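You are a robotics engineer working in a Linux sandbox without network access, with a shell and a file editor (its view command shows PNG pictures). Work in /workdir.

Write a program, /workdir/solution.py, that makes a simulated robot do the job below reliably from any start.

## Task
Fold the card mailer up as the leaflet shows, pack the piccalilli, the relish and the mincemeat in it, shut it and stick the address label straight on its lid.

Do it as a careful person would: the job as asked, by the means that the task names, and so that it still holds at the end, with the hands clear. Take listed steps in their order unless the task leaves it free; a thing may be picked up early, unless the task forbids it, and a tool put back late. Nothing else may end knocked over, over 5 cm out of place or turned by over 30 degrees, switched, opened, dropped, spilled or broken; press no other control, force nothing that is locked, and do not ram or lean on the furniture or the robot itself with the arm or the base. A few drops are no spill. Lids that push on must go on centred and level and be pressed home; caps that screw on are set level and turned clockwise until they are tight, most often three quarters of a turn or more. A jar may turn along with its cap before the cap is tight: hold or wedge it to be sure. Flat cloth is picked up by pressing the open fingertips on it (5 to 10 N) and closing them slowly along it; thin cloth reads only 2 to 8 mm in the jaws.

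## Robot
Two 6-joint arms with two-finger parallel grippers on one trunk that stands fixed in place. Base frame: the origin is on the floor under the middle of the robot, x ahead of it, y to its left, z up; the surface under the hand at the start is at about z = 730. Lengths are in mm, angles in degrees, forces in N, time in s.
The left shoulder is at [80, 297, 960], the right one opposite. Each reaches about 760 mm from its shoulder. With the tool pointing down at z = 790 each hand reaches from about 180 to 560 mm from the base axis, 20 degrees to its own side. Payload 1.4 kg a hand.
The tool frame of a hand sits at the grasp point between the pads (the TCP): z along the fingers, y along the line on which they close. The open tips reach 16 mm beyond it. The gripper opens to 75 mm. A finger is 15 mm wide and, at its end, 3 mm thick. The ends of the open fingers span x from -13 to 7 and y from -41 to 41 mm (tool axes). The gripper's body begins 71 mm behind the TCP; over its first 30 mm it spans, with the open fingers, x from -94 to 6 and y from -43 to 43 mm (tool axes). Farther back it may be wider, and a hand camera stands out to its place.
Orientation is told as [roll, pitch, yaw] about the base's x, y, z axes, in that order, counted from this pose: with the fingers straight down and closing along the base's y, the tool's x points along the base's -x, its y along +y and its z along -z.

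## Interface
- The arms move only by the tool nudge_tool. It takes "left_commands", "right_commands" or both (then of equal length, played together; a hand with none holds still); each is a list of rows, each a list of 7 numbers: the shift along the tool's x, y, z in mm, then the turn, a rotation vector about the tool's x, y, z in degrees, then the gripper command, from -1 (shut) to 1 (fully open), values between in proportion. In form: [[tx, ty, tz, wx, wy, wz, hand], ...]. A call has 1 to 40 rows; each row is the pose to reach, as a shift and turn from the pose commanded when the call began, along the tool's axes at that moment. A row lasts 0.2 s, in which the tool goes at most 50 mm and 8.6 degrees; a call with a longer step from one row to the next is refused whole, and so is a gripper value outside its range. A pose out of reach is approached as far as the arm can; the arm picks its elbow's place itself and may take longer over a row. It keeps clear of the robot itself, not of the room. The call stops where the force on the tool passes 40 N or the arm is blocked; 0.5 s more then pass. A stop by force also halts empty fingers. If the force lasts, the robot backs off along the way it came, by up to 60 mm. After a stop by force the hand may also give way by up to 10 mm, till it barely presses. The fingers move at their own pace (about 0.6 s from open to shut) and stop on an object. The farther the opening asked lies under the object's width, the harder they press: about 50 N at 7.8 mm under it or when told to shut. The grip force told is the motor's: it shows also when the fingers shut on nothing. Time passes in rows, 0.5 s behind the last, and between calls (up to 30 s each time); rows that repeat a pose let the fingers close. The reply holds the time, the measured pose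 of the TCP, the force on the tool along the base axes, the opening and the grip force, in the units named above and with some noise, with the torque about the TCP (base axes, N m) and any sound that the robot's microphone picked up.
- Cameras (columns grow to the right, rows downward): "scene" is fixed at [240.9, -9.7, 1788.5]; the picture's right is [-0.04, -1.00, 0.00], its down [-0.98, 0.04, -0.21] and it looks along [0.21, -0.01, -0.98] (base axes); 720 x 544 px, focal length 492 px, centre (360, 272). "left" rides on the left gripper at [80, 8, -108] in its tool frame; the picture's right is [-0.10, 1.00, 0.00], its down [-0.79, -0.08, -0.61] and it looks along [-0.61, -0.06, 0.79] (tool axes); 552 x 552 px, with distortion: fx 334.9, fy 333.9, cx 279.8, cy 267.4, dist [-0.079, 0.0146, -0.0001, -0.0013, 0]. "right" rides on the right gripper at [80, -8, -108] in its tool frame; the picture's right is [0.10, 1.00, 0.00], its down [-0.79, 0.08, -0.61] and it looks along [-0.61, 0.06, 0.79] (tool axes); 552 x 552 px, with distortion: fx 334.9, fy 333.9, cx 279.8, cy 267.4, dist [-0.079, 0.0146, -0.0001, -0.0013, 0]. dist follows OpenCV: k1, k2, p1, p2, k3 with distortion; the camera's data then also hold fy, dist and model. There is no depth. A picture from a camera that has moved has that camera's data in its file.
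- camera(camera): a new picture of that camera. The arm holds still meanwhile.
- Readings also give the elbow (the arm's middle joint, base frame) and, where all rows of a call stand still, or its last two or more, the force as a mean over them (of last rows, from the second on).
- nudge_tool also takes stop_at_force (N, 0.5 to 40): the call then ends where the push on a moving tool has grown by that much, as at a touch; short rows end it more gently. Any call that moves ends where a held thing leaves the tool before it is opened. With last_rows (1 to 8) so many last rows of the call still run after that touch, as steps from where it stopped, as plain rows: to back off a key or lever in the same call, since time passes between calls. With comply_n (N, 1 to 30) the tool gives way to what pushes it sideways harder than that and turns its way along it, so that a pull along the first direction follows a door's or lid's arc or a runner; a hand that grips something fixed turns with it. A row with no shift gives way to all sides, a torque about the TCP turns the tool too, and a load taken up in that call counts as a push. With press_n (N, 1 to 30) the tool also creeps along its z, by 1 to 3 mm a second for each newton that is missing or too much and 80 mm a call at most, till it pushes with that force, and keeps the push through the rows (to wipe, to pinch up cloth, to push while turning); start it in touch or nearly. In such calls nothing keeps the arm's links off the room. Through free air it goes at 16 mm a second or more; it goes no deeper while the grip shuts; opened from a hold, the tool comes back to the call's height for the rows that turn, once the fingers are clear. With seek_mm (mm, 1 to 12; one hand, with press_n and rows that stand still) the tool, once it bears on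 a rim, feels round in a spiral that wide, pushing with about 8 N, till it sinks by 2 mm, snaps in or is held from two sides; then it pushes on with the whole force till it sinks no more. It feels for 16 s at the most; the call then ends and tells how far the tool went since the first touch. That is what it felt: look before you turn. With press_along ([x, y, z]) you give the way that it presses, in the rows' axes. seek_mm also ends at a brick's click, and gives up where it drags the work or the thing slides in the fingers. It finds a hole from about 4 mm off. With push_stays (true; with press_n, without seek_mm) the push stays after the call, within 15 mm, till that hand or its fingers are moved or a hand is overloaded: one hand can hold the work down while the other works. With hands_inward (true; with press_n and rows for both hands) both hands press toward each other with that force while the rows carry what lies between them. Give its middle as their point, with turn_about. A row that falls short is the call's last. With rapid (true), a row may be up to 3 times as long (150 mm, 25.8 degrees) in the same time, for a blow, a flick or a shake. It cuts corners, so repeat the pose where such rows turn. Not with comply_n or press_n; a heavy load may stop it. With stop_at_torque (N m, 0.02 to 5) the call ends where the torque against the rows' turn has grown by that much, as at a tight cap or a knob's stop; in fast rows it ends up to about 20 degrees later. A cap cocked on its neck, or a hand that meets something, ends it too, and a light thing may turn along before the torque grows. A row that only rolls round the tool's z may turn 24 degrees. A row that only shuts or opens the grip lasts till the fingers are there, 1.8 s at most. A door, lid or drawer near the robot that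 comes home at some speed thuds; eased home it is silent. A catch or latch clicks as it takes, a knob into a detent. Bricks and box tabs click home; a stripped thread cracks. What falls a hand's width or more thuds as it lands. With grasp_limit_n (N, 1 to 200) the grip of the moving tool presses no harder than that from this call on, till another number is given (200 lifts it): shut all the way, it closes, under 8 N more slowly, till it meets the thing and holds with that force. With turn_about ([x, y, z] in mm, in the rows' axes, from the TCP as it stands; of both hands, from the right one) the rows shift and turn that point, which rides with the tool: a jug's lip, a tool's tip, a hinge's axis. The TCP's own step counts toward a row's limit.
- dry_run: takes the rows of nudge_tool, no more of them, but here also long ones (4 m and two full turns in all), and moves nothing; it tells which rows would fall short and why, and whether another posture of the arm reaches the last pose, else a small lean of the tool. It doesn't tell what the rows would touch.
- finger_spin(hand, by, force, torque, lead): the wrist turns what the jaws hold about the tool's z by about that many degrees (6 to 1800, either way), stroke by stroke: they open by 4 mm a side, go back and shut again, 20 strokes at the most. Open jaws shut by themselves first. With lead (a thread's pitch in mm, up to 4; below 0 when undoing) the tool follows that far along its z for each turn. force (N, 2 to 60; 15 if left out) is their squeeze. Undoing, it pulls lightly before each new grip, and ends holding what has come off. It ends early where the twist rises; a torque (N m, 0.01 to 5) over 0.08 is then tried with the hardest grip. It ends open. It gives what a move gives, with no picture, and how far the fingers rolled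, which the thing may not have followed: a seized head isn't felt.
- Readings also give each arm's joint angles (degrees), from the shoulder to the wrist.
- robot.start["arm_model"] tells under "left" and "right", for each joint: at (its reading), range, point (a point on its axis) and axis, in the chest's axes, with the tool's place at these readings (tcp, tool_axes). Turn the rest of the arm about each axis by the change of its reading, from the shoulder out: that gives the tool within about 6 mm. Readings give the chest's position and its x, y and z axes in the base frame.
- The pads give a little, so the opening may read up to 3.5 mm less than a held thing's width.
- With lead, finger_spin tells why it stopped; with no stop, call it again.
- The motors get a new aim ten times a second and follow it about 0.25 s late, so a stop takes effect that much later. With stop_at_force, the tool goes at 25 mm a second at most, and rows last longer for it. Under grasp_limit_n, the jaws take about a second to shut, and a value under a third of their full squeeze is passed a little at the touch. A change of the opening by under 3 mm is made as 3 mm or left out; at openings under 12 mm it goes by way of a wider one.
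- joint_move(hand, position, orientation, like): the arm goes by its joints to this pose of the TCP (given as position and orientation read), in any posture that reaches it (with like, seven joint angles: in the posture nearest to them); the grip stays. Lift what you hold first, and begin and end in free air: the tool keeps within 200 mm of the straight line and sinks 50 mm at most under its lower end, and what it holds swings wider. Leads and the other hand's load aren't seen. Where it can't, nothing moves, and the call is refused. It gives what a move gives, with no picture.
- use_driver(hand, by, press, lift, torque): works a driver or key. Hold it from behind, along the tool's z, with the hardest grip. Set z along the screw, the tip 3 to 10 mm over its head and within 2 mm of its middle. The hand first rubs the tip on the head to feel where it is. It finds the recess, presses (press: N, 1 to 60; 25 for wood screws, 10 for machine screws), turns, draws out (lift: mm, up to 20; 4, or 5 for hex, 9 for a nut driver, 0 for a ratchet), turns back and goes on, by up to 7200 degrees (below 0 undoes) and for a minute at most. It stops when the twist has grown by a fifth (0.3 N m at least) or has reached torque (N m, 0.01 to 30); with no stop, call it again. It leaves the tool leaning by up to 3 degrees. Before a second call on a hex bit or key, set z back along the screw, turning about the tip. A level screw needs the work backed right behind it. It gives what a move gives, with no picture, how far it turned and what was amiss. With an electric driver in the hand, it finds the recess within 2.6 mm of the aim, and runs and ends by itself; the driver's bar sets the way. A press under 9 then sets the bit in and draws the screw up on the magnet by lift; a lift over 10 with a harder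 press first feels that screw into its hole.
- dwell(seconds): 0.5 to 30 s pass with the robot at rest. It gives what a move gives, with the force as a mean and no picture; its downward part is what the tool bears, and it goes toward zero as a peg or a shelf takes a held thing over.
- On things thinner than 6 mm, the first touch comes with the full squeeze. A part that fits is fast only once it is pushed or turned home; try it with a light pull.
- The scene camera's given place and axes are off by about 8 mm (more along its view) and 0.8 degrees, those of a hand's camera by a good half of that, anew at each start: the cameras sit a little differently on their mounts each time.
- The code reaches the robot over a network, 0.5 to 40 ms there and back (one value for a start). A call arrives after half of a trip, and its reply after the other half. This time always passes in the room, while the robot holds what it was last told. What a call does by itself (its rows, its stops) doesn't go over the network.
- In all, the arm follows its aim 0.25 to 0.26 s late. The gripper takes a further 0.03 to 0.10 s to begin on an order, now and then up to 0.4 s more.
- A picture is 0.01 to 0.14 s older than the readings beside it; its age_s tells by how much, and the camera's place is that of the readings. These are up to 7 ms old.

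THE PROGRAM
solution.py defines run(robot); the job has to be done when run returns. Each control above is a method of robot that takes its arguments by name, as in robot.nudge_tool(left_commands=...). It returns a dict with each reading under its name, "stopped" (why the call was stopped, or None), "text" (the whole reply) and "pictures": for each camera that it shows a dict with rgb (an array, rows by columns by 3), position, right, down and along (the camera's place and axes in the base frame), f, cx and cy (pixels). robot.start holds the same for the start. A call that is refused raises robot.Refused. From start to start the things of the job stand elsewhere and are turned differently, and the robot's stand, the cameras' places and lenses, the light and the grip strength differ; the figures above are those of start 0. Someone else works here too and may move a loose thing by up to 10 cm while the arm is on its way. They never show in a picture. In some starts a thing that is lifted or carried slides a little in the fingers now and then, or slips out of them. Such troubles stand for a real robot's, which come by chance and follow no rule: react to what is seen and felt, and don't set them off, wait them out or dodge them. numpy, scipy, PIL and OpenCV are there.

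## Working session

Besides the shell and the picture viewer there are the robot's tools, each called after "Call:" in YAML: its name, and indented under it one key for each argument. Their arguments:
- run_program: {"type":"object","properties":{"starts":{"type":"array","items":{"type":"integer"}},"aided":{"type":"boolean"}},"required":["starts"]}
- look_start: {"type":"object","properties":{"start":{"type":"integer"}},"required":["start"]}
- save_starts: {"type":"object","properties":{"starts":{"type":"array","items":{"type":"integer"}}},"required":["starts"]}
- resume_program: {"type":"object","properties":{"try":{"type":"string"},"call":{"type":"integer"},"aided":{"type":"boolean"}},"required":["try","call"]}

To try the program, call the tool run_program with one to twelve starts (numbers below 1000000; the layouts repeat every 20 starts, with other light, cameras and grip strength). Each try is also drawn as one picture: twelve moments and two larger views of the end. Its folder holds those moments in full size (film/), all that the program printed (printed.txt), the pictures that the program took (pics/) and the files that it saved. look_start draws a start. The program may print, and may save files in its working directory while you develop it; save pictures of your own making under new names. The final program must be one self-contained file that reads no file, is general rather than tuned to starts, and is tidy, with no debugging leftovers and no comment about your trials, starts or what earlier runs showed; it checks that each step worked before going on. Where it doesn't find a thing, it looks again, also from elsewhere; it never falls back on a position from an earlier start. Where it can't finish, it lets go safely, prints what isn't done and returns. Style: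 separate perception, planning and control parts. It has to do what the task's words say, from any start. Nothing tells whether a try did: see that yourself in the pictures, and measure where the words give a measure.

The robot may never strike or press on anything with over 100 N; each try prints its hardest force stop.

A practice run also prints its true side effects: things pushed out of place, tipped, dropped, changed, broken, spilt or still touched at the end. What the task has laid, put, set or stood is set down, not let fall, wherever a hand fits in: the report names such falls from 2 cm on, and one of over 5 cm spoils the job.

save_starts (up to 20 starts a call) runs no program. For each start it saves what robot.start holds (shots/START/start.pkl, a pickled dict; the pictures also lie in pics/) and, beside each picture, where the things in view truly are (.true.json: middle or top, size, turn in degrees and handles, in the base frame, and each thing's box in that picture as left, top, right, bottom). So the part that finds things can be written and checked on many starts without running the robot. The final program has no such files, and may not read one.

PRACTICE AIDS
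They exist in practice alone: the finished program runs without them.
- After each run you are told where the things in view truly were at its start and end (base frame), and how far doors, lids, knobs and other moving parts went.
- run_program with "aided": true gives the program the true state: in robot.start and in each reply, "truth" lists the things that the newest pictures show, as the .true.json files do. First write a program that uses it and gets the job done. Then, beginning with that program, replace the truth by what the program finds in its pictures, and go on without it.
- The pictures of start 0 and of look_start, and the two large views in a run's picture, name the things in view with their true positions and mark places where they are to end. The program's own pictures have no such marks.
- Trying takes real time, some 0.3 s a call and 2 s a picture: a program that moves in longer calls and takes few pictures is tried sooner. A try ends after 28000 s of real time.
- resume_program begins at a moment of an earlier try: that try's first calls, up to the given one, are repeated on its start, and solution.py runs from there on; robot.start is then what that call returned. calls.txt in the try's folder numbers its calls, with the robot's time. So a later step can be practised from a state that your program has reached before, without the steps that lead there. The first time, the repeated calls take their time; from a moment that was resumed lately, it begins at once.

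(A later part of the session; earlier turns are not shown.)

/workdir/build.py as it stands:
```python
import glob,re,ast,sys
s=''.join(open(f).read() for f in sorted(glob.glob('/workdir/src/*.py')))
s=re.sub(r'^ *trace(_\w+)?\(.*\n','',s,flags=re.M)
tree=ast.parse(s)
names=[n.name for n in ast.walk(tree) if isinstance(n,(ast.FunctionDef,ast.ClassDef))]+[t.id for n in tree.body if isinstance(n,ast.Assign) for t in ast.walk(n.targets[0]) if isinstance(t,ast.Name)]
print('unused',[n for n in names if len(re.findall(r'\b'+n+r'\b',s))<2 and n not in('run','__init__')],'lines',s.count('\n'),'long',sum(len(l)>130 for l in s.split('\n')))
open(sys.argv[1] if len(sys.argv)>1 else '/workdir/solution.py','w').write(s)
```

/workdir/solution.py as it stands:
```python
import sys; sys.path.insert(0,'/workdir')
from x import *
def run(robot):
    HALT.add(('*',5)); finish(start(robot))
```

```bash
cd /workdir && cat src/c_ctl.py
```

```text
# ======================================================================
# Control
# ======================================================================

class Trouble(Exception):
    """A step that could not be done."""


class Arm:
    """One arm: turns wanted true poses into commands that allow for its errors and its joints' friction."""

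    FRICTION = vec(0.38, 0.87, 0.9, 0.76, 0.7, 0.55)
    STIFFNESS = np.radians([80, 80, 80, 10, 10, 10])

    def __init__(self, hand, start):
        self.hand = hand
        self.side = 1 if hand == "left" else -1
        chest = pose(np.array(start["chest axes"]).T, start["chest position"])
        self.kin = Kinematics(start["arm_model"][hand], chest)
        self.note(start)
        self.cal = Calibration(self.kin, inverse(self.read) @ View(start["pictures"][hand]).given)
        self.opening = 75.0
        self.tip = vec(0, 0, 16)
        self.bias = vec(0, -0.05, -0.22, -0.05, 0, 0)
        self.unsure = False
        self.restart()

    def note(self, reply):
        h = self.hand
        axes = Rotation.from_euler("xyz", reply[h + "_orientation"], degrees=True).as_matrix() @ TOOL_DOWN
        self.read = pose(axes, reply[h + "_position"])
        self.q = self.kin.solve(self.read)
        self.width = reply[h + "_width"]
        self.force = np.array(reply[h + "_ft_force"])

    def restart(self):
        """Goes on from where the arm stands."""
        self.told, self.way, self.trim = self.read, np.zeros(6), np.zeros(6)
        self.wanted, self.push = self.pose, np.zeros(3)

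    @property
    def lag(self):
        return self.kin.solve(self.told) - self.q - self.bias

    @property
    def lead(self):
        return np.tanh(self.lag / 0.3)

    @property
    def links(self):
        effort = self.STIFFNESS * (self.lag - np.clip(self.lag, -self.FRICTION, self.FRICTION))
        return self.cal.link_angles(self.q, self.lead) - self.cal.GIVE * effort

    @property
    def pose(self):
        return self.cal.tool(self.links)

    @property
    def at(self):
        return apply(self.pose, self.tip)

    def effort(self, links, push):
        """The joints' torques with which the fingertip exerts this force."""
        tool, points, axes = self.kin.chain(links)
        tip = tool[..., :3, :3] @ self.tip + tool[..., :3, 3]
        return np.sum(axes * np.cross(tip[..., None, :] - points, push), -1) / 1000

    def straining(self, tools, push):
        """These poses, and those toward which the arm strains while it exerts a force there."""
        links = self.cal.solve(tools)
        return np.array([tools, self.cal.tool(links + self.effort(links, push) / self.STIFFNESS)])

    def command(self, tool, push):
        links = self.cal.solve(tool)
        if self.kin.slack(self.cal.motor_angles(links, 0)) < 0:
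            raise Trouble(f"the {self.hand} hand cannot reach {np.round(tool[:3, 3])}")
        self.way = np.clip(self.way + (links - self.cal.solve(self.wanted)) / 0.1, -1, 1)
        self.wanted, self.push = tool, push
        effort = self.effort(links, push)
        lag = self.FRICTION * self.way + effort / self.STIFFNESS
        motors = self.cal.motor_angles(links, np.tanh(lag / 0.3)) + self.cal.GIVE * effort
        told = self.kin.forward(motors + lag + self.bias + self.trim)
        leeway = max(np.linalg.norm(push) - 6, 0) / 2
        return shifted(told, np.clip(15 - platform_gap(told, self.opening), 0, leeway) * X)

    def insist(self):
        """Adds to the coming commands what the joints lack under a load."""
        limit = vec(3, 3, 3, 10, 10, 5)
        self.trim = np.clip(self.trim + self.cal.solve(self.wanted) - self.links, -limit, limit)

    @property
    def miss(self):
        """How far the fingertip is from where it should be."""
        return self.at - apply(self.wanted, self.tip)

    def correct(self):
        """Alters the next command so that each joint makes up what it lacks."""
        lack = self.cal.solve(self.wanted) - self.links
        along = (lack * self.way > 0) & (np.abs(self.way) > 0.9)
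        fix = np.abs(lack) > vec(0.06, 0.06, 0.08, 0.12, 0.15, 0.3)
        self.trim = np.clip(np.where(fix, np.where(along, self.trim + lack, 0), self.trim), -0.8, 0.8)
        self.way = np.where(fix, np.sign(lack), self.way)


def straight(start, poses, step=30.0, swing=6.0):
    out = []
    for goal in poses:
        gap = untwist(inverse(start) @ goal)
        count = int(max(np.linalg.norm(gap[:3]) / step, np.linalg.norm(gap[3:]) / swing)) + 1
        out += [blend(start, goal, (i + 1) / count) for i in range(count)]
        start = goal
    return out


def by_joints(arm, start, goal):
    a, b = arm.cal.solve(start), arm.cal.solve(goal)
    count = int(np.abs(b - a).max() / 4) + 1
    return straight(start, [arm.cal.tool(a + (b - a) * (i + 1) / count) for i in range(count)], 35.0, 7.0)


class Rig:
    """Both arms and the cameras."""

    def __init__(self, robot):
        self.robot = robot
        self.arms = {hand: Arm(hand, robot.start) for hand in HANDS}
        self.left, self.right = self.arms["left"], self.arms["right"]
        self.reply, self.clicks, self.stops = robot.start, 0, {}

    def other(self, arm):
        return self.right if arm is self.left else self.left

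    def note(self, reply):
        self.reply = reply
        self.clicks += "click" in reply["text"]
        for arm in self.arms.values():
            arm.note(reply)
        return reply

    def look(self, arm):
        view = View(self.robot.camera(camera=arm.hand)["pictures"][arm.hand])
        view.pose = arm.pose @ arm.cal.mount
        return view

    def look_at_scene(self):
        return View(self.robot.camera(camera="scene")["pictures"]["scene"])

    def last_stop(self, arm):
        """Where the hand was when a call last ended early since it gripped, else where it is."""
        return self.stops.get(arm, arm.pose)[:3, 3]

    def send(self, commands, **options):
        """Runs lists of commanded poses, one for each arm, row by row together; tells the row that failed, if any."""
        count = max(len(c) for c in commands.values())
        for first in range(0, count, 40):
            rows = {}
            for arm, poses in commands.items():
                part = [poses[min(i, len(poses) - 1)] for i in range(first, min(first + 40, count))]
                rows[arm.hand + "_commands"] = [[*map(float, untwist(inverse(arm.told) @ t)), float(arm.opening / 37.5 - 1)]
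                                                for t in part]
                arm.told = part[-1]
            reply = self.note(self.robot.nudge_tool(**rows, **options))
            if reply["stopped"] or "out of reach" in reply["text"]:
                for arm in self.arms.values() if reply["stopped"] else commands:
                    arm.restart()
                    arm.unsure, self.stops[arm] = True, arm.pose
                row = re.search(r"row (\d+)", reply["text"])
                return first + (int(row[1]) - 1 if row else 0)
        return None

    def anchor(self, arm):
        """After a call that ended early, gives the arm a command that is known again."""
        here = arm.read
        angles = Rotation.from_matrix(here[:3, :3] @ TOOL_DOWN).as_euler("xyz", degrees=True)
        try:
            self.note(self.robot.joint_move(hand=arm.hand, position=here[:3, 3].tolist(), orientation=angles.tolist()))
        except self.robot.Refused:
            return
        arm.told, arm.unsure = here, False

    def play(self, paths, pushes=None, rest=2, tries=3, **options):
        """Moves arms along lists of true poses, together; pushes lists the force to exert at each."""
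        for arm in paths:
            if arm.unsure:
                self.anchor(arm)
        before = {arm: (arm.wanted, arm.way, arm.push) for arm in self.arms.values()}
        pushes = {**{arm: np.zeros((len(path), 3)) for arm, path in paths.items()}, **(pushes or {})}
        try:
            commands = {arm: [arm.command(*aim) for aim in zip(path, pushes[arm])] for arm, path in paths.items()}
        except Trouble:
            for arm, state in before.items():
                arm.wanted, arm.way, arm.push = state
            raise
        count = max(len(c) for c in commands.values())
        even, sources = {arm: [] for arm in commands}, []
        last = {arm: arm.told for arm in commands}
        for i in range(count + rest):
            goals = {arm: c[min(i, len(c) - 1)] for arm, c in commands.items()}
            split = max(len(straight(last[arm], [goals[arm]], 48.0, 8.4)) for arm in goals)
            for arm in goals:
                even[arm] += [blend(last[arm], goals[arm], (k + 1) / split) for k in range(split)]
            sources += [i] * split
            last = goals
        failed = self.send(even, **options)
        if failed is None or not self.reply["stopped"]:
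            return failed is None
        for arm in set(before) - set(paths) if tries > 1 else ():
            self.play({arm: [before[arm][0]]}, {arm: [before[arm][2]]}, tries=1)
        left = [{arm: rows[min(sources[failed], len(rows) - 1):] for arm, rows in d.items()} for d in (paths, pushes)]
        return tries > 1 and self.play(*left, rest, tries - 1, **options)

    def move(self, arm, *poses, step=25.0, swing=6.0, width=None, push=(0, 0, 0), **options):
        arm.opening = arm.opening if width is None else width
        path = straight(arm.wanted, poses, step, swing)
        path += path[-1:] * (int(np.linalg.norm(arm.push - push) / 3) + 1 - len(path))
        return self.play({arm: path}, {arm: np.linspace(arm.push, push, len(path) + 1)[1:]}, **options)

    def drive(self, arm, tools, pushes, step=12.0, swing=6.0, **options):
        """Moves the fingertip through poses, exerting a force at each."""
        path, forces = [], []
        for before, tool, old, push in zip([arm.wanted] + list(tools), tools, [arm.push] + list(pushes), pushes):
            gap = untwist(inverse(before) @ tool)
            far = np.linalg.norm(apply(tool, arm.tip) - apply(before, arm.tip))
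            count = int(max(far / step, np.linalg.norm(gap[3:]) / swing, np.linalg.norm(push - old) / 3)) + 1
            ends = [t @ pose(None, arm.tip) for t in (before, tool)]
            path += [blend(*ends, (i + 1) / count) @ pose(None, -arm.tip) for i in range(count)]
            forces += list(np.linspace(old, push, count + 1)[1:])
        return self.play({arm: path}, {arm: forces}, **{"rest": 1, **options})

    def travel(self, arm, goal):
        return self.play({arm: by_joints(arm, arm.wanted, goal)})

    def settle(self, arm, within=0.8):
        """Brings a free hand closer to the pose wanted."""
        for _ in range(3):
            if np.linalg.norm(arm.pose[:3, 3] - arm.wanted[:3, 3]) < within:
                break
            arm.correct()
            self.play({arm: [arm.wanted]})
        arm.trim = arm.trim * 0.5

    def creep(self, arm, tools):
        """Goes through poses that lie in a line, making up at each what the hand lacked at the one before."""
        for tool in tools:
            self.move(arm, tool, step=10, rest=1)
            if abs(arm.miss[2]) > 9:
                return False
            arm.insist()
        return True

    def grip(self, arm, width, rows=3, **options):
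        arm.opening = width
        self.stops.pop(arm, None)
        self.send({arm: [arm.told] * rows}, **options)
```

```bash
cd /workdir && python build.py && python -c "import ast;ast.parse(open('solution.py').read())" && head -30 solution.py && cat src/a_geom.py | sed -n 150,321p
```

```text
unused [] lines 2631 long 5
import math
import re
from collections import Counter, namedtuple
from functools import lru_cache, partial

import numpy as np
import cv2
from scipy.optimize import least_squares
from scipy.sparse.csgraph import dijkstra
from scipy.spatial.transform import Rotation

# ======================================================================
# Geometry
# ======================================================================

X, Y, Z = np.eye(3)
HANDS = ("left", "right")
TABLE_Z, BOARD_Z, CARD_Z, FEEDER_Z = 730.0, 739.0, 742.0, 814.0
TOOL_DOWN = np.diag([-1.0, 1.0, -1.0])


def vec(*values):
    return np.array(values, float)


def unit(v):
    v = np.asarray(v, float)
    return v / np.linalg.norm(v)



    def forward(self, q):
        return self.chain(q)[0]

    def angles(self, t):
        """The arm's angles for tool poses, elbow up; beyond its reach the elbow's comes out below zero."""
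        upper, fore, hand = self.links
        r = t[..., :3, :3]
        dx, dy, dz = (r @ self.centre + t[..., :3, 3] - (self.base[0], self.base[1], self.shoulder[1])).T
        swing = np.arctan2(dy, dx)
        c, s = np.cos(swing), np.sin(swing)
        side = c * r[..., 1, :].T - s * r[..., 0, :].T
        pitch = np.arctan2(c * r[..., 0, 2] + s * r[..., 1, 2], -r[..., 2, 2])
        far = np.hypot(dx, dy) - self.shoulder[0] - hand * np.sin(pitch)
        high = dz + hand * np.cos(pitch)
        bend = (far * far + high * high - upper * upper - fore * fore) / (2 * upper * fore)
        elbow = np.arccos(np.clip(bend, -1, 1)) + np.minimum(1 - bend, 0)
        raised = np.arctan2(high, far) + np.arctan2(fore * np.sin(elbow), upper + fore * np.cos(elbow))
        return np.degrees([swing, raised, elbow, pitch - raised + elbow, np.arcsin(np.clip(side[2], -1, 1)),
                           np.arctan2(side[0], side[1])]).T

    def solve(self, t):
        return self.at + self.signs * (self.angles(t) - self.zero)

    def slack(self, q):
        """Degrees to the nearest joint limit; a nearly straight or tightly folded elbow counts as one."""
        elbow = q[..., 2]
        return np.minimum(np.minimum(q - self.range[:, 0], self.range[:, 1] - q).min(-1),
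                          np.minimum(np.maximum(elbow - 22, elbow / 3), 160 - elbow))

    def forearm(self, t):
        """The middles of balls (see RADII) that stand for the wrist, its motor and the forearm, for each tool pose."""
        swing, raised, elbow, wrist = np.radians(self.angles(t)).T[:4, :, None]
        slope, pitch = raised - elbow, wrist + raised - elbow
        ahead = np.cos(swing) * X + np.sin(swing) * Y
        centre = t[:, :3, :3] @ self.centre + t[:, :3, 3]
        up, out = Z * np.cos(pitch) - ahead * np.sin(pitch), Z * np.sin(pitch) + ahead * np.cos(pitch)
        joint, along = centre + self.links[2] * up, ahead * np.cos(slope) + Z * np.sin(slope)
        return np.stack([centre, centre + 36 * out, centre + 70 * out, centre + 37 * up - 10 * out]
                        + [joint - back * along for back in (-8, 50, 100, 160, 220)], 1)

    def weight(self, q):
        """The torque of the arm's own weight on each joint (N m), roughly."""
        tool, points, axes = self.chain(q)
        masses = ((0.8, apply(tool, (-44, 0, -90)), 6), (0.4, points[4], 4),
                  (1.0, points[2:4].mean(0), 3), (1.4, points[1:3].mean(0), 2))
        torque = np.zeros(6)
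        for mass, place, count in masses:
            arms = place - points[:count]
            torque[:count] += 0.00981 * mass * (axes[:count, 1] * arms[:, 0] - axes[:count, 0] * arms[:, 1])
        return torque


# ----------------------------------------------------------------------
# The mailer: its origin is the middle of its floor's upper face, x points to the lid, y to the left
# ----------------------------------------------------------------------

THICK = 3.0
SIDES = {"left": 1, "right": -1}


def other_side(side):
    return "left" if side == "right" else "right"


def mirrored(half):
    half = np.array(half, float)
    return np.vstack([half, half[::-1] * (1, -1)])


def lift(points, z=0.0):
    return np.c_[points, np.full(len(points), z)]


def along_outline(outline, spacing, shortest=0.0):
    """Points along a closed outline, and its direction at each."""
    points, tangents = [], []
    for a, b in zip(outline, np.roll(outline, -1, 0)):
        length = np.linalg.norm(b - a)
        if length > max(shortest, 1e-6):
            count = max(1, int(length / spacing))
            share = (np.arange(count) + 0.5) / count
            points.append(a + share[:, None] * (b - a))
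            tangents.append(np.tile((b - a) / length, (count, 1)))
    return np.vstack(points), np.vstack(tangents)


class Panel:
    """A piece of the blank, as it lies flat, and the crease by which it hangs on its parent."""

    def __init__(self, parent, crease, outward, outline):
        self.parent, self.outward = parent, np.asarray(outward, float)
        self.hinge = self.outward * crease - Z * THICK / 2
        self.axis = np.cross(self.outward, Z)
        self.outline = np.array(outline, float)
        low, high = self.outline.min(0), self.outline.max(0)
        grid = np.mgrid[low[0] + 6:high[0]:13, low[1] + 6:high[1]:13].reshape(2, -1).T
        self.cloud = lift(np.vstack([along_outline(self.outline, 7.0)[0], grid[self.covers(grid)]]), -THICK / 2)

    def covers(self, points):
        a, b = self.outline, np.roll(self.outline, -1, 0)
        x, y = points[:, :1], points[:, 1:2]
        beside = (a[:, 1] > y) != (b[:, 1] > y)
        cut = a[:, 0] + (y - a[:, 1]) * (b[:, 0] - a[:, 0]) / np.where(a[:, 1] == b[:, 1], 1, b[:, 1] - a[:, 1])
        return np.sum(beside & (x < cut), 1) % 2 == 1


def cut_panels():
    ear = np.array([(52.9, 87.4), (52.9, 130), (58.3, 134.3), (86.1, 134.3), (100.5, 109.3), (102, 87.4)])
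    wing = np.array([(106, 79), (108.1, 86.9), (111.4, 93.8), (117.3, 101.2), (126.4, 109.3), (137.3, 116.6),
                     (148.5, 122.9), (181.4, 122.9), (196.9, 79)])
    outer = mirrored([(90.7, 52.7), (143.8, 52.7)])[:, ::-1]
    top = mirrored([(143.8, 48.9), (150.6, 48.5)])[:, ::-1]
    inner = mirrored([(150.6, 48.5), (200.7, 45.7), (200.7, 9.5), (203.6, 9)])[:, ::-1]
    panels = {
        "base": Panel(None, 0, X, mirrored([(-51.5, 90.7), (51.5, 90.7)])),
        "front wall": Panel("base", 51.5, -X, mirrored([(-93.7, 0.1), (-95, 5), (-98.8, 8.9), (-104, 10.3),
                                                        (-104, 87.7), (-51.5, 87.7)])),
        "back wall": Panel("base", 51.5, X, mirrored([(51.5, 87.7), (104, 87.7)])),
        "lid": Panel("back wall", 104, X, mirrored([(104, 79.5), (202, 79.5)])),
        "tuck flap": Panel("lid", 202, X, mirrored([(202, 74.7), (227.9, 74.7), (235.8, 73.2), (243.1, 68.4),
                                                    (248.1, 61.2), (249.7, 52.4)]))}
    for side, s in SIDES.items():
        panels[side + " front ear"] = Panel("front wall", 87.4, s * Y, ear * (-1, s))
        panels[side + " back ear"] = Panel("back wall", 87.4, s * Y, ear * (1, s))
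        panels[side + " lid wing"] = Panel("lid", 79, s * Y, wing * (1, s))
        panels[side + " outer wall"] = Panel("base", 90.7, s * Y, outer * (1, s))
        panels[side + " wall top"] = Panel(side + " outer wall", 143.8, s * Y, top * (1, s))
        panels[side + " inner wall"] = Panel(side + " wall top", 150.6, s * Y, inner * (1, s))
    return panels


PANELS = cut_panels()

JARS = ("piccalilli", "relish", "mincemeat")
JAR_RADIUS, JAR_HEIGHT, JAR_GRIP = 21.0, 38.0, vec(0, 0, 27)
JAR_POINTS = np.array([radius * heading(h) + z * Z for h in range(0, 360, 24)
                       for radius, z in ((JAR_RADIUS, 20), (JAR_RADIUS, JAR_HEIGHT), (13, JAR_HEIGHT))])


class Mailer:
    """The mailer's place, the angles of its creases, and the spots of its floor on which jars stand."""

    def __init__(self, place, angles=None, contents=None):
        self.place, self.contents = place, contents or {}
        self.angles = {**dict.fromkeys(PANELS, 0.0), **(angles or {})}
        self.frames = {"base": place}
        for name, panel in list(PANELS.items())[1:]:
            self.frames[name] = self.frames[panel.parent] @ about(panel.hinge, panel.axis, self.angles[name])

    def bent(self, angles):
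        return Mailer(self.place, {**self.angles, **angles}, self.contents)

    def moved(self, place):
        return Mailer(place, self.angles, self.contents)

    def filled(self, contents):
        return Mailer(self.place, self.angles, contents)

    def point(self, name, *flat):
        return apply(self.frames[name], flat)

    def direction(self, name, flat):
        return self.frames[name][:3, :3] @ flat

    def cloud(self, without=()):
        return np.vstack([apply(self.frames[name], panel.cloud) for name, panel in PANELS.items() if name not in without]
                         + [apply(self.place, JAR_POINTS + (*spot, 0)) for spot in self.contents.values()])

    def on_face(self, name, *flat):
        """A point of a panel's outer face, and the direction in which a push there folds the panel."""
        return self.point(name, *flat, -THICK), self.direction(name, Z)
```

Call:
run_program:
  starts: [40,43]

```text
start 40: the program ran to its end; ended at 1039 s after 478 calls; force stops 0; side effects: none; picture: runs/081_start40/film.png
truly, at the start (base frame, mm): card mailer middle [388.0, 18.0, 740.0], turned -90.0 degrees; piccalilli middle [343.0, 281.0, 758.0], turned -60.0 degrees; card mailer inside top [392.0, 18.0, 742.0], turned -90.0 degrees; relish middle [478.0, 359.0, 758.0], turned -90.0 degrees; mincemeat middle [662.0, 334.0, 755.0], turned 23.0 degrees; address label middle [506.0, -316.0, 814.0], turned -90.0 degrees; card mailer right front ear middle [312.0, -92.0, 740.0], turned to -0.0 degrees (shut 90.0, open 0.0); card mailer front wall middle [311.0, 18.0, 740.0], turned to 0.0 degrees (shut 90.0, open 0.0); card mailer right outer wall middle [389.0, -99.0, 740.0], turned to 0.0 degrees (shut 90.0, open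 0.0); card mailer right wall top middle [389.0, -129.0, 740.0], turned to -0.0 degrees (shut 90.0, open 0.0); card mailer right inner wall middle [389.0, -158.0, 740.0], turned to -0.0 degrees (shut 90.0, open 0.0); card mailer left front ear middle [311.0, 127.0, 740.0], turned to -0.0 degrees (shut 90.0, open 0.0); card mailer right back ear middle [466.0, -91.0, 740.0], turned to 0.0 degrees (shut 90.0, open 0.0); parcel project board middle [455.0, 19.0, 734.0], turned -90.0 degrees; card mailer back wall middle [466.0, 19.0, 740.0], turned to -0.0 degrees (shut 90.0, open 0.0); card mailer left outer wall middle [388.0, 136.0, 740.0], turned to 0.0 degrees (shut 90.0, open 0.0)
truly, at the end (base frame, mm): card mailer middle [371.0, -4.0, 740.0], turned -90.0 degrees; piccalilli middle [386.0, -1.0, 761.0], turned -120.0 degrees; card mailer inside top [375.0, -4.0, 742.0], turned -90.0 degrees; relish middle [366.0, -50.0, 761.0], turned -179.0 degrees; mincemeat middle [662.0, 334.0, 755.0], turned 24.0 degrees; address label middle [507.0, -316.0, 814.0], turned -90.0 degrees; label feeder middle [559.0, -316.0, 776.0], turned -90.0 degrees
truly, parts that move: card mailer right front ear turns from 90 (shut) to 0 (open) degrees: -0 at the start, -2.1 to 159.5 on the way, 89.4 at the end; card mailer front wall turns from 90 (shut) to 0 (open) degrees: 0 at the start, 0 to 135.4 on the way, 89.4 at the end; card mailer right outer wall turns from 90 (shut) to 0 (open) degrees: 0 at the start, 0 to 90.6 on the way, 89.5 at the end; card mailer right wall top turns from 90 (shut) to 0 (open) degrees: -0 at the start, -0.1 to 88.8 on the way, 79.9 at the end; card mailer right inner wall turns from 90 (shut) to 0 (open) degrees: -0 at the start, -0 to 108.6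 on the way, 99.2 at the end; card mailer left front ear turns from 90 (shut) to 0 (open) degrees: -0 at the start, -2.1 to 162.1 on the way, 89.4 at the end; card mailer right back ear turns from 90 (shut) to 0 (open) degrees: 0 at the start, -16.3 to 153.9 on the way, 89.4 at the end; card mailer back wall turns from 90 (shut) to 0 (open) degrees: -0 at the start, -0 to 143.4 on the way, 89.4 at the end
Could not pack the mincemeat: the mincemeat is no longer where it was.
Could not pack the mincemeat: the mincemeat is no longer where it was.
Could not pack the mincemeat: the mincemeat is no longer where it was.
Could not pack the mincemeat: the mincemeat is no longer where it was.
Could not pack the mincemeat: the mincemeat is no longer where it was.
Not done: pack the mincemeat; fold the left wing; fold the right wing; fold the tuck flap; shut the lid; stick the label on.

start 43: the program crashed; ended at 915 s after 413 calls; force stops 0; side effects: none; picture: runs/081_start43/film.png
truly, at the start (base frame, mm): card mailer middle [349.0, -8.0, 740.0], turned -91.0 degrees; piccalilli middle [260.0, 202.0, 758.0], turned 142.0 degrees; card mailer inside top [353.0, -8.0, 742.0], turned -91.0 degrees; relish middle [445.0, 331.0, 758.0], turned -91.0 degrees; mincemeat middle [607.0, 319.0, 758.0], turned 10.0 degrees; address label middle [460.0, -344.0, 814.0], turned -91.0 degrees; card mailer right outer wall middle [347.0, -125.0, 740.0], turned to 0.0 degrees (shut 90.0, open 0.0); card mailer right front ear middle [270.0, -116.0, 740.0], turned to -0.0 degrees (shut 90.0, open 0.0); card mailer right wall top middle [346.0, -155.0, 740.0], turned to -0.0 degrees (shut 90.0, open 0.0); card mailer front wall middle [271.0, -6.0, 740.0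], turned to 0.0 degrees (shut 90.0, open 0.0); card mailer right back ear middle [424.0, -118.0, 740.0], turned to 0.0 degrees (shut 90.0, open 0.0); card mailer right inner wall middle [346.0, -184.0, 740.0], turned to -0.0 degrees (shut 90.0, open 0.0); card mailer back wall middle [427.0, -9.0, 740.0], turned to -0.0 degrees (shut 90.0, open 0.0); parcel project board middle [416.0, -9.0, 734.0], turned -91.0 degrees; card mailer left inner wall middle [351.0, 169.0, 740.0], turned to -0.0 degrees (shut 90.0, open 0.0); card mailer left wall top middle [351.0, 140.0, 740.0], turned to -0.0 degrees (shut 90.0, open 0.0)
truly, at the end (base frame, mm): card mailer middle [372.0, -3.0, 740.0], turned -91.0 degrees; piccalilli middle [387.0, 0.0, 761.0], turned 152.0 degrees; card mailer inside top [376.0, -3.0, 742.0], turned -91.0 degrees; relish middle [367.0, -46.0, 761.0], turned 180.0 degrees; mincemeat middle [369.0, 45.0, 761.0], turned -112.0 degrees; address label middle [460.0, -344.0, 814.0], turned -91.0 degrees; card mailer tuck flap middle [471.0, -4.0, 907.0], turned to -1.4 degrees (shut 90.0, open 0.0); card mailer lid middle [443.0, -4.0, 840.0], turned to -21.2 degrees (shut 90.0, open 0.0); card mailer left wall top middle [373.0, 84.0, 793.0], turned to 91.6 degrees (shut 90.0, open 0.0); card mailer left lid wing middle [445.0, 94.0, 840.0], turned to -1.3 degrees (shut 90.0, open 0.0); card mailer right lid wing middle [442.0, -103.0, 841.0], turned to 0.0 degrees (shut 90.0, open 0.0); card mailer front wall middle [321.0, -3.0, 767.0], turned to 89.4 degrees (shut 90.0, open 0.0); card mailer left front ear middle [344.0, 85.0, 766.0], turned to 89.4 degrees (shut 90.0, open 0.0); card mailer left inner wall middle [373.0, 81.0, 768.0], turned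 to 87.6 degrees (shut 90.0, open 0.0); card mailer left outer wall middle [373.0, 88.0, 767.0], turned to 89.5 degrees (shut 90.0, open 0.0); card mailer left back ear middle [403.0, 84.0, 766.0], turned to 89.4 degrees (shut 90.0, open 0.0)
truly, parts that move: card mailer right outer wall turns from 90 (shut) to 0 (open) degrees: 0 at the start, 0 to 90.5 on the way, 89.5 at the end; card mailer right front ear turns from 90 (shut) to 0 (open) degrees: -0 at the start, -4.7 to 157.2 on the way, 89.4 at the end; card mailer right wall top turns from 90 (shut) to 0 (open) degrees: -0 at the start, -0.2 to 91.1 on the way, 81.5 at the end; card mailer front wall turns from 90 (shut) to 0 (open) degrees: 0 at the start, 0 to 136.9 on the way, 89.4 at the end; card mailer right back ear turns from 90 (shut) to 0 (open) degrees: 0 at the start, -18.7 to 151.4 on the way, 89.4 at the end; card mailer right inner wall turns from 90 (shut) to 0 (open) degrees: -0 at the start, -0 to 108.5 on the way, 97.6 at the end; card mailer back wall turns from 90 (shut) to 0 (open) degrees: -0 at the start, -0.1 to 144.4 on the way, 89.3 at the end; card mailer left inner wall turns from 90 (shut) to 0 (open) degrees: -0 at the start, -0 to 108.5 on the way, 87.6 at the end
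Traceback (most recent call last):
  File "solution.py", line 2628, in run
    job.work()
    ~~~~~~~~^^
  File "solution.py", line 2606, in work
    action()
    ~~~~~~^^
  File "solution.py", line 2412, in pack
    self.locate(name)
    ~~~~~~~~~~~^^^^^^
  File "solution.py", line 1977, in locate
    self.see_jar(views + [close_look(range(-120, -29, 15)), close_look(range(15, 121, 15))], name, ANYHOW)
                          ~~~~~~~~~~^^^^^^^^^^^^^^^^^^^^^^
  File "solution.py", line 1969, in close_look
    place = apply(self.jars[name], JAR_GRIP)
                  ~~~~~~~~~^^^^^^
KeyError: 'mincemeat'
```

```bash
cd /workdir; cat src/b_see3.py
```

```text
# ----------------------------------------------------------------------
# Seeing the board, the jars and the label
# ----------------------------------------------------------------------

def patches(mask, least, bridge=1):
    """The convex outlines of a mask's larger patches; gaps of so many pixels do not part them."""
    mask = cv2.morphologyEx(np.uint8(mask), cv2.MORPH_OPEN, np.ones((3, 3)))
    mask = cv2.morphologyEx(mask, cv2.MORPH_CLOSE, np.ones((bridge, bridge)))
    outlines, _ = cv2.findContours(mask, cv2.RETR_EXTERNAL, cv2.CHAIN_APPROX_SIMPLE)
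    return [cv2.convexHull(outline)[:, 0] for outline in outlines if cv2.contourArea(outline) > least]


def rectangle(points):
    """The middle and heading of the rectangle round points on a level, and its sides, the shorter first."""
    (x, y), sides, angle = cv2.minAreaRect(np.float32(points[:, :2]))
    angle += 90 * (sides[0] > sides[1])
    return flat_pose(x, y, (angle + 90) % 180 - 90, points[0, 2]), np.sort(sides)


def find_board(views, blank):
    """The green board under the blank."""
    points = np.vstack([view.on_level(patch, BOARD_Z) for view in views for patch in patches(is_green(view.image), 6000)]
                       + [apply(blank, lift(BLANK, -THICK))])
    frame, (a, b) = rectangle(points[np.linalg.norm(points - blank[:3, 3], axis=1) < 700])
    return Block(frame, (-a / 2, a / 2), (-b / 2, b / 2), (TABLE_Z - BOARD_Z, 0))


def lid_colour(view, name):
    r, g, b = np.moveaxis(np.log(view.image + 10), -1, 0)
    return {"piccalilli": (2.5 * g - b - 1.5 * r > 0.5) & (r > g - 0.06), "relish": (r - 2 * g + b > 0.33) & (r - g > 0.45),
            "mincemeat": (b - r > 0.55) & (b - g > 0.33)}[name]


def jar_patches(view, name, board, feeder):
    """Patches that may be this jar: how much of a jar each would be, where it would stand, and its outline."""
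    found = []
    for patch in patches(lid_colour(view, name), 40, 7):
        outline = view.on_level(patch, BOARD_Z + 28)
        place, ray = outline.mean(0), outline.mean(0) - view.pose[:3, 3]
        share = cv2.contourArea(patch) * (ray @ ray) / (np.pi * (JAR_RADIUS * view.f[0]) ** 2)
        if 0.15 < share < 6 and ray @ view.pose[:3, 2] > 0 and board.distance(place) < 170 and not (feeder and feeder.distance(place) < 30):
            found.append((min(share, 1 / share + 0.3), place, patch))
    return found


def fit_jar(outlines, middle, tilt, spread):
    """The pose of the middle of a jar whose lid lies within the coloured outlines, where nothing grey hides it, as they
    lie within the jar; and the misfit."""
    ways = np.array([heading(h)[:2] for h in range(0, 360, 12)]).T
    rings = np.array([JAR_RADIUS * heading(h) + z * Z for z in (19, 11, -19) for h in range(0, 360, 10)])

    def placed(x):
        return pose(from_rotvec((*(tilt + x[3:]), 0)), middle + x[:3])

    def hidden(view, x):
        lid = view.project(apply(placed(x), rings[:72]))
        pixels = lid[(lid @ ways).argmax(0)] - 2 * ways.T
        colours = view.sample(pixels)
        return np.ptp(colours, axis=1) <= 0.27 * colours.max(1)

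    def misfit(x, unseen):
        parts = [x / spread]
        for (view, patch), unsure in zip(outlines, unseen):
            seen, reach = (patch @ ways).max(0), view.project(apply(placed(x), rings)) @ ways
            off = seen - np.clip(seen, np.where(unsure, -np.inf, reach[:72].max(0)), reach.max(0))
            parts.append(np.sign(off) * np.sqrt(2 * np.log1p(off ** 2 / 8)))
        return np.concatenate(parts)

    fit = least_squares(misfit, np.zeros(5), args=([False] * len(outlines),), max_nfev=15)
    fit = least_squares(misfit, fit.x, args=([hidden(view, fit.x) for view, _ in outlines],), max_nfev=10)
    return placed(fit.x), fit.cost / len(outlines)


Lie = namedtuple("Lie", "doubt height tilt height_spread tilt_spread")
UPRIGHT = [Lie(0, 19, (0, 0), 1.2, 0.5), Lie(6, 18, (0, 0), 2, 12)]
ANYHOW = UPRIGHT + [Lie(12, 70, (0, 0), 6, 12)] + [Lie(12, 21, 90 * heading(h)[:2], 2, 20) for h in range(0, 360, 45)]


def find_jar(views, name, board, feeder, level, lies):
    """The pose of a jar's foot and its misfit, or None; level tells the height of the ground at a point."""
    found = [(*max(each, key=lambda f: f[0]), view) for view in views for each in [jar_patches(view, name, board, feeder)] if each]
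    if not found:
        return None, np.inf
    most, place, *_ = max(found, key=lambda f: f[0])
    outlines = [(view, patch) for share, spot, patch, view in found if share > 0.6 * most and np.linalg.norm(spot - place) < 90]
    place = fit_jar(outlines, place - 9 * Z, (0, 0), vec(99, 99, 2, 0.5, 0.5))[0][:3, 3]
    best, least = None, np.inf
    for doubt, height, tilt, up, tip in lies:
        if doubt < least:
            jar, misfit = fit_jar(outlines, vec(*place[:2], level(place) + height), tilt, vec(99, 99, up, tip, tip))
            if misfit + doubt < least:
                best, least = jar @ pose(None, -JAR_HEIGHT / 2 * Z), misfit + doubt
    return best if best[2, 2] < 0.7 else pose(None, apply(best, JAR_GRIP) - JAR_GRIP), least + 30 * max(0.7 - most, 0)


LABEL = mirrored([(-31, 42.5), (31, 42.5)])


def fit_label(view, guess, spread, reaches=(14, 8, 4, 2)):
    """The pose near a guess that lays the label's outline on white edges, and the share of it that has such edges."""
    flat, direction = along_outline(LABEL, 3.0)
    points, outward, x = lift(flat), np.cross(Z, lift(direction)), np.zeros(6)
    for reach in reaches:
        steps = np.arange(-reach - 1.5, reach + 1.6, 0.25)
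        lines = view.project(apply(guess @ twist(x), points[:, None] + steps[:, None] * outward[:, None]))
        white = view.sample(lines).min(2)
        drop = (white[:, :-12] - white[:, 12:]) * (white[:, :-12] > 0.8 * np.percentile(white, 95))
        drop = np.minimum(drop, white[:, :-12] - np.maximum.accumulate(white[:, :11:-1], 1)[:, ::-1] + 15)
        good = (drop.max(1) > 25) & view.inside(lines).all(1)
        pixels, along = lines[good, drop.argmax(1)[good] + 6], direction[good]
        along = np.subtract(*view.project(apply(guess @ twist(x), [points[good] + lift(along), points[good]])))
        normals = along[:, ::-1] * (1, -1) / np.linalg.norm(along, axis=1, keepdims=True)

        def misfit(x):
            return np.r_[np.sum((view.project(apply(guess @ twist(x), points[good])) - pixels) * normals, 1), x / spread]

        fit = least_squares(misfit, x, loss="soft_l1", f_scale=reach / 6)
        x = fit.x
    return guess @ twist(x), np.sum(np.abs(fit.fun[:-6]) < 1) / len(points)


def find_label(views, z):
    """The pose of the label where it lies level at about this height, or None."""
    found = []
    for view in views:
        white = view.image.min(2)
        for share in (0.85, 0.72, 0.55):
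            for patch in patches((white > share * white.max()) & (white > 0.75 * view.image.max(2)), 400, 5):
                guess, sides = rectangle(view.on_level(patch, z))
                if np.all(np.abs(sides / np.ptp(LABEL, axis=0) - 1) < 0.25):
                    label, seen = fit_label(view, guess, vec(20, 20, 0.3, 0.05, 0.05, 20), (7, 4, 2))
                    found += [(seen / np.linalg.norm((label - view.pose)[:3, 3]), label)] * int(seen > 0.6)
    return max(found, key=lambda f: f[0])[1] if found else None
```

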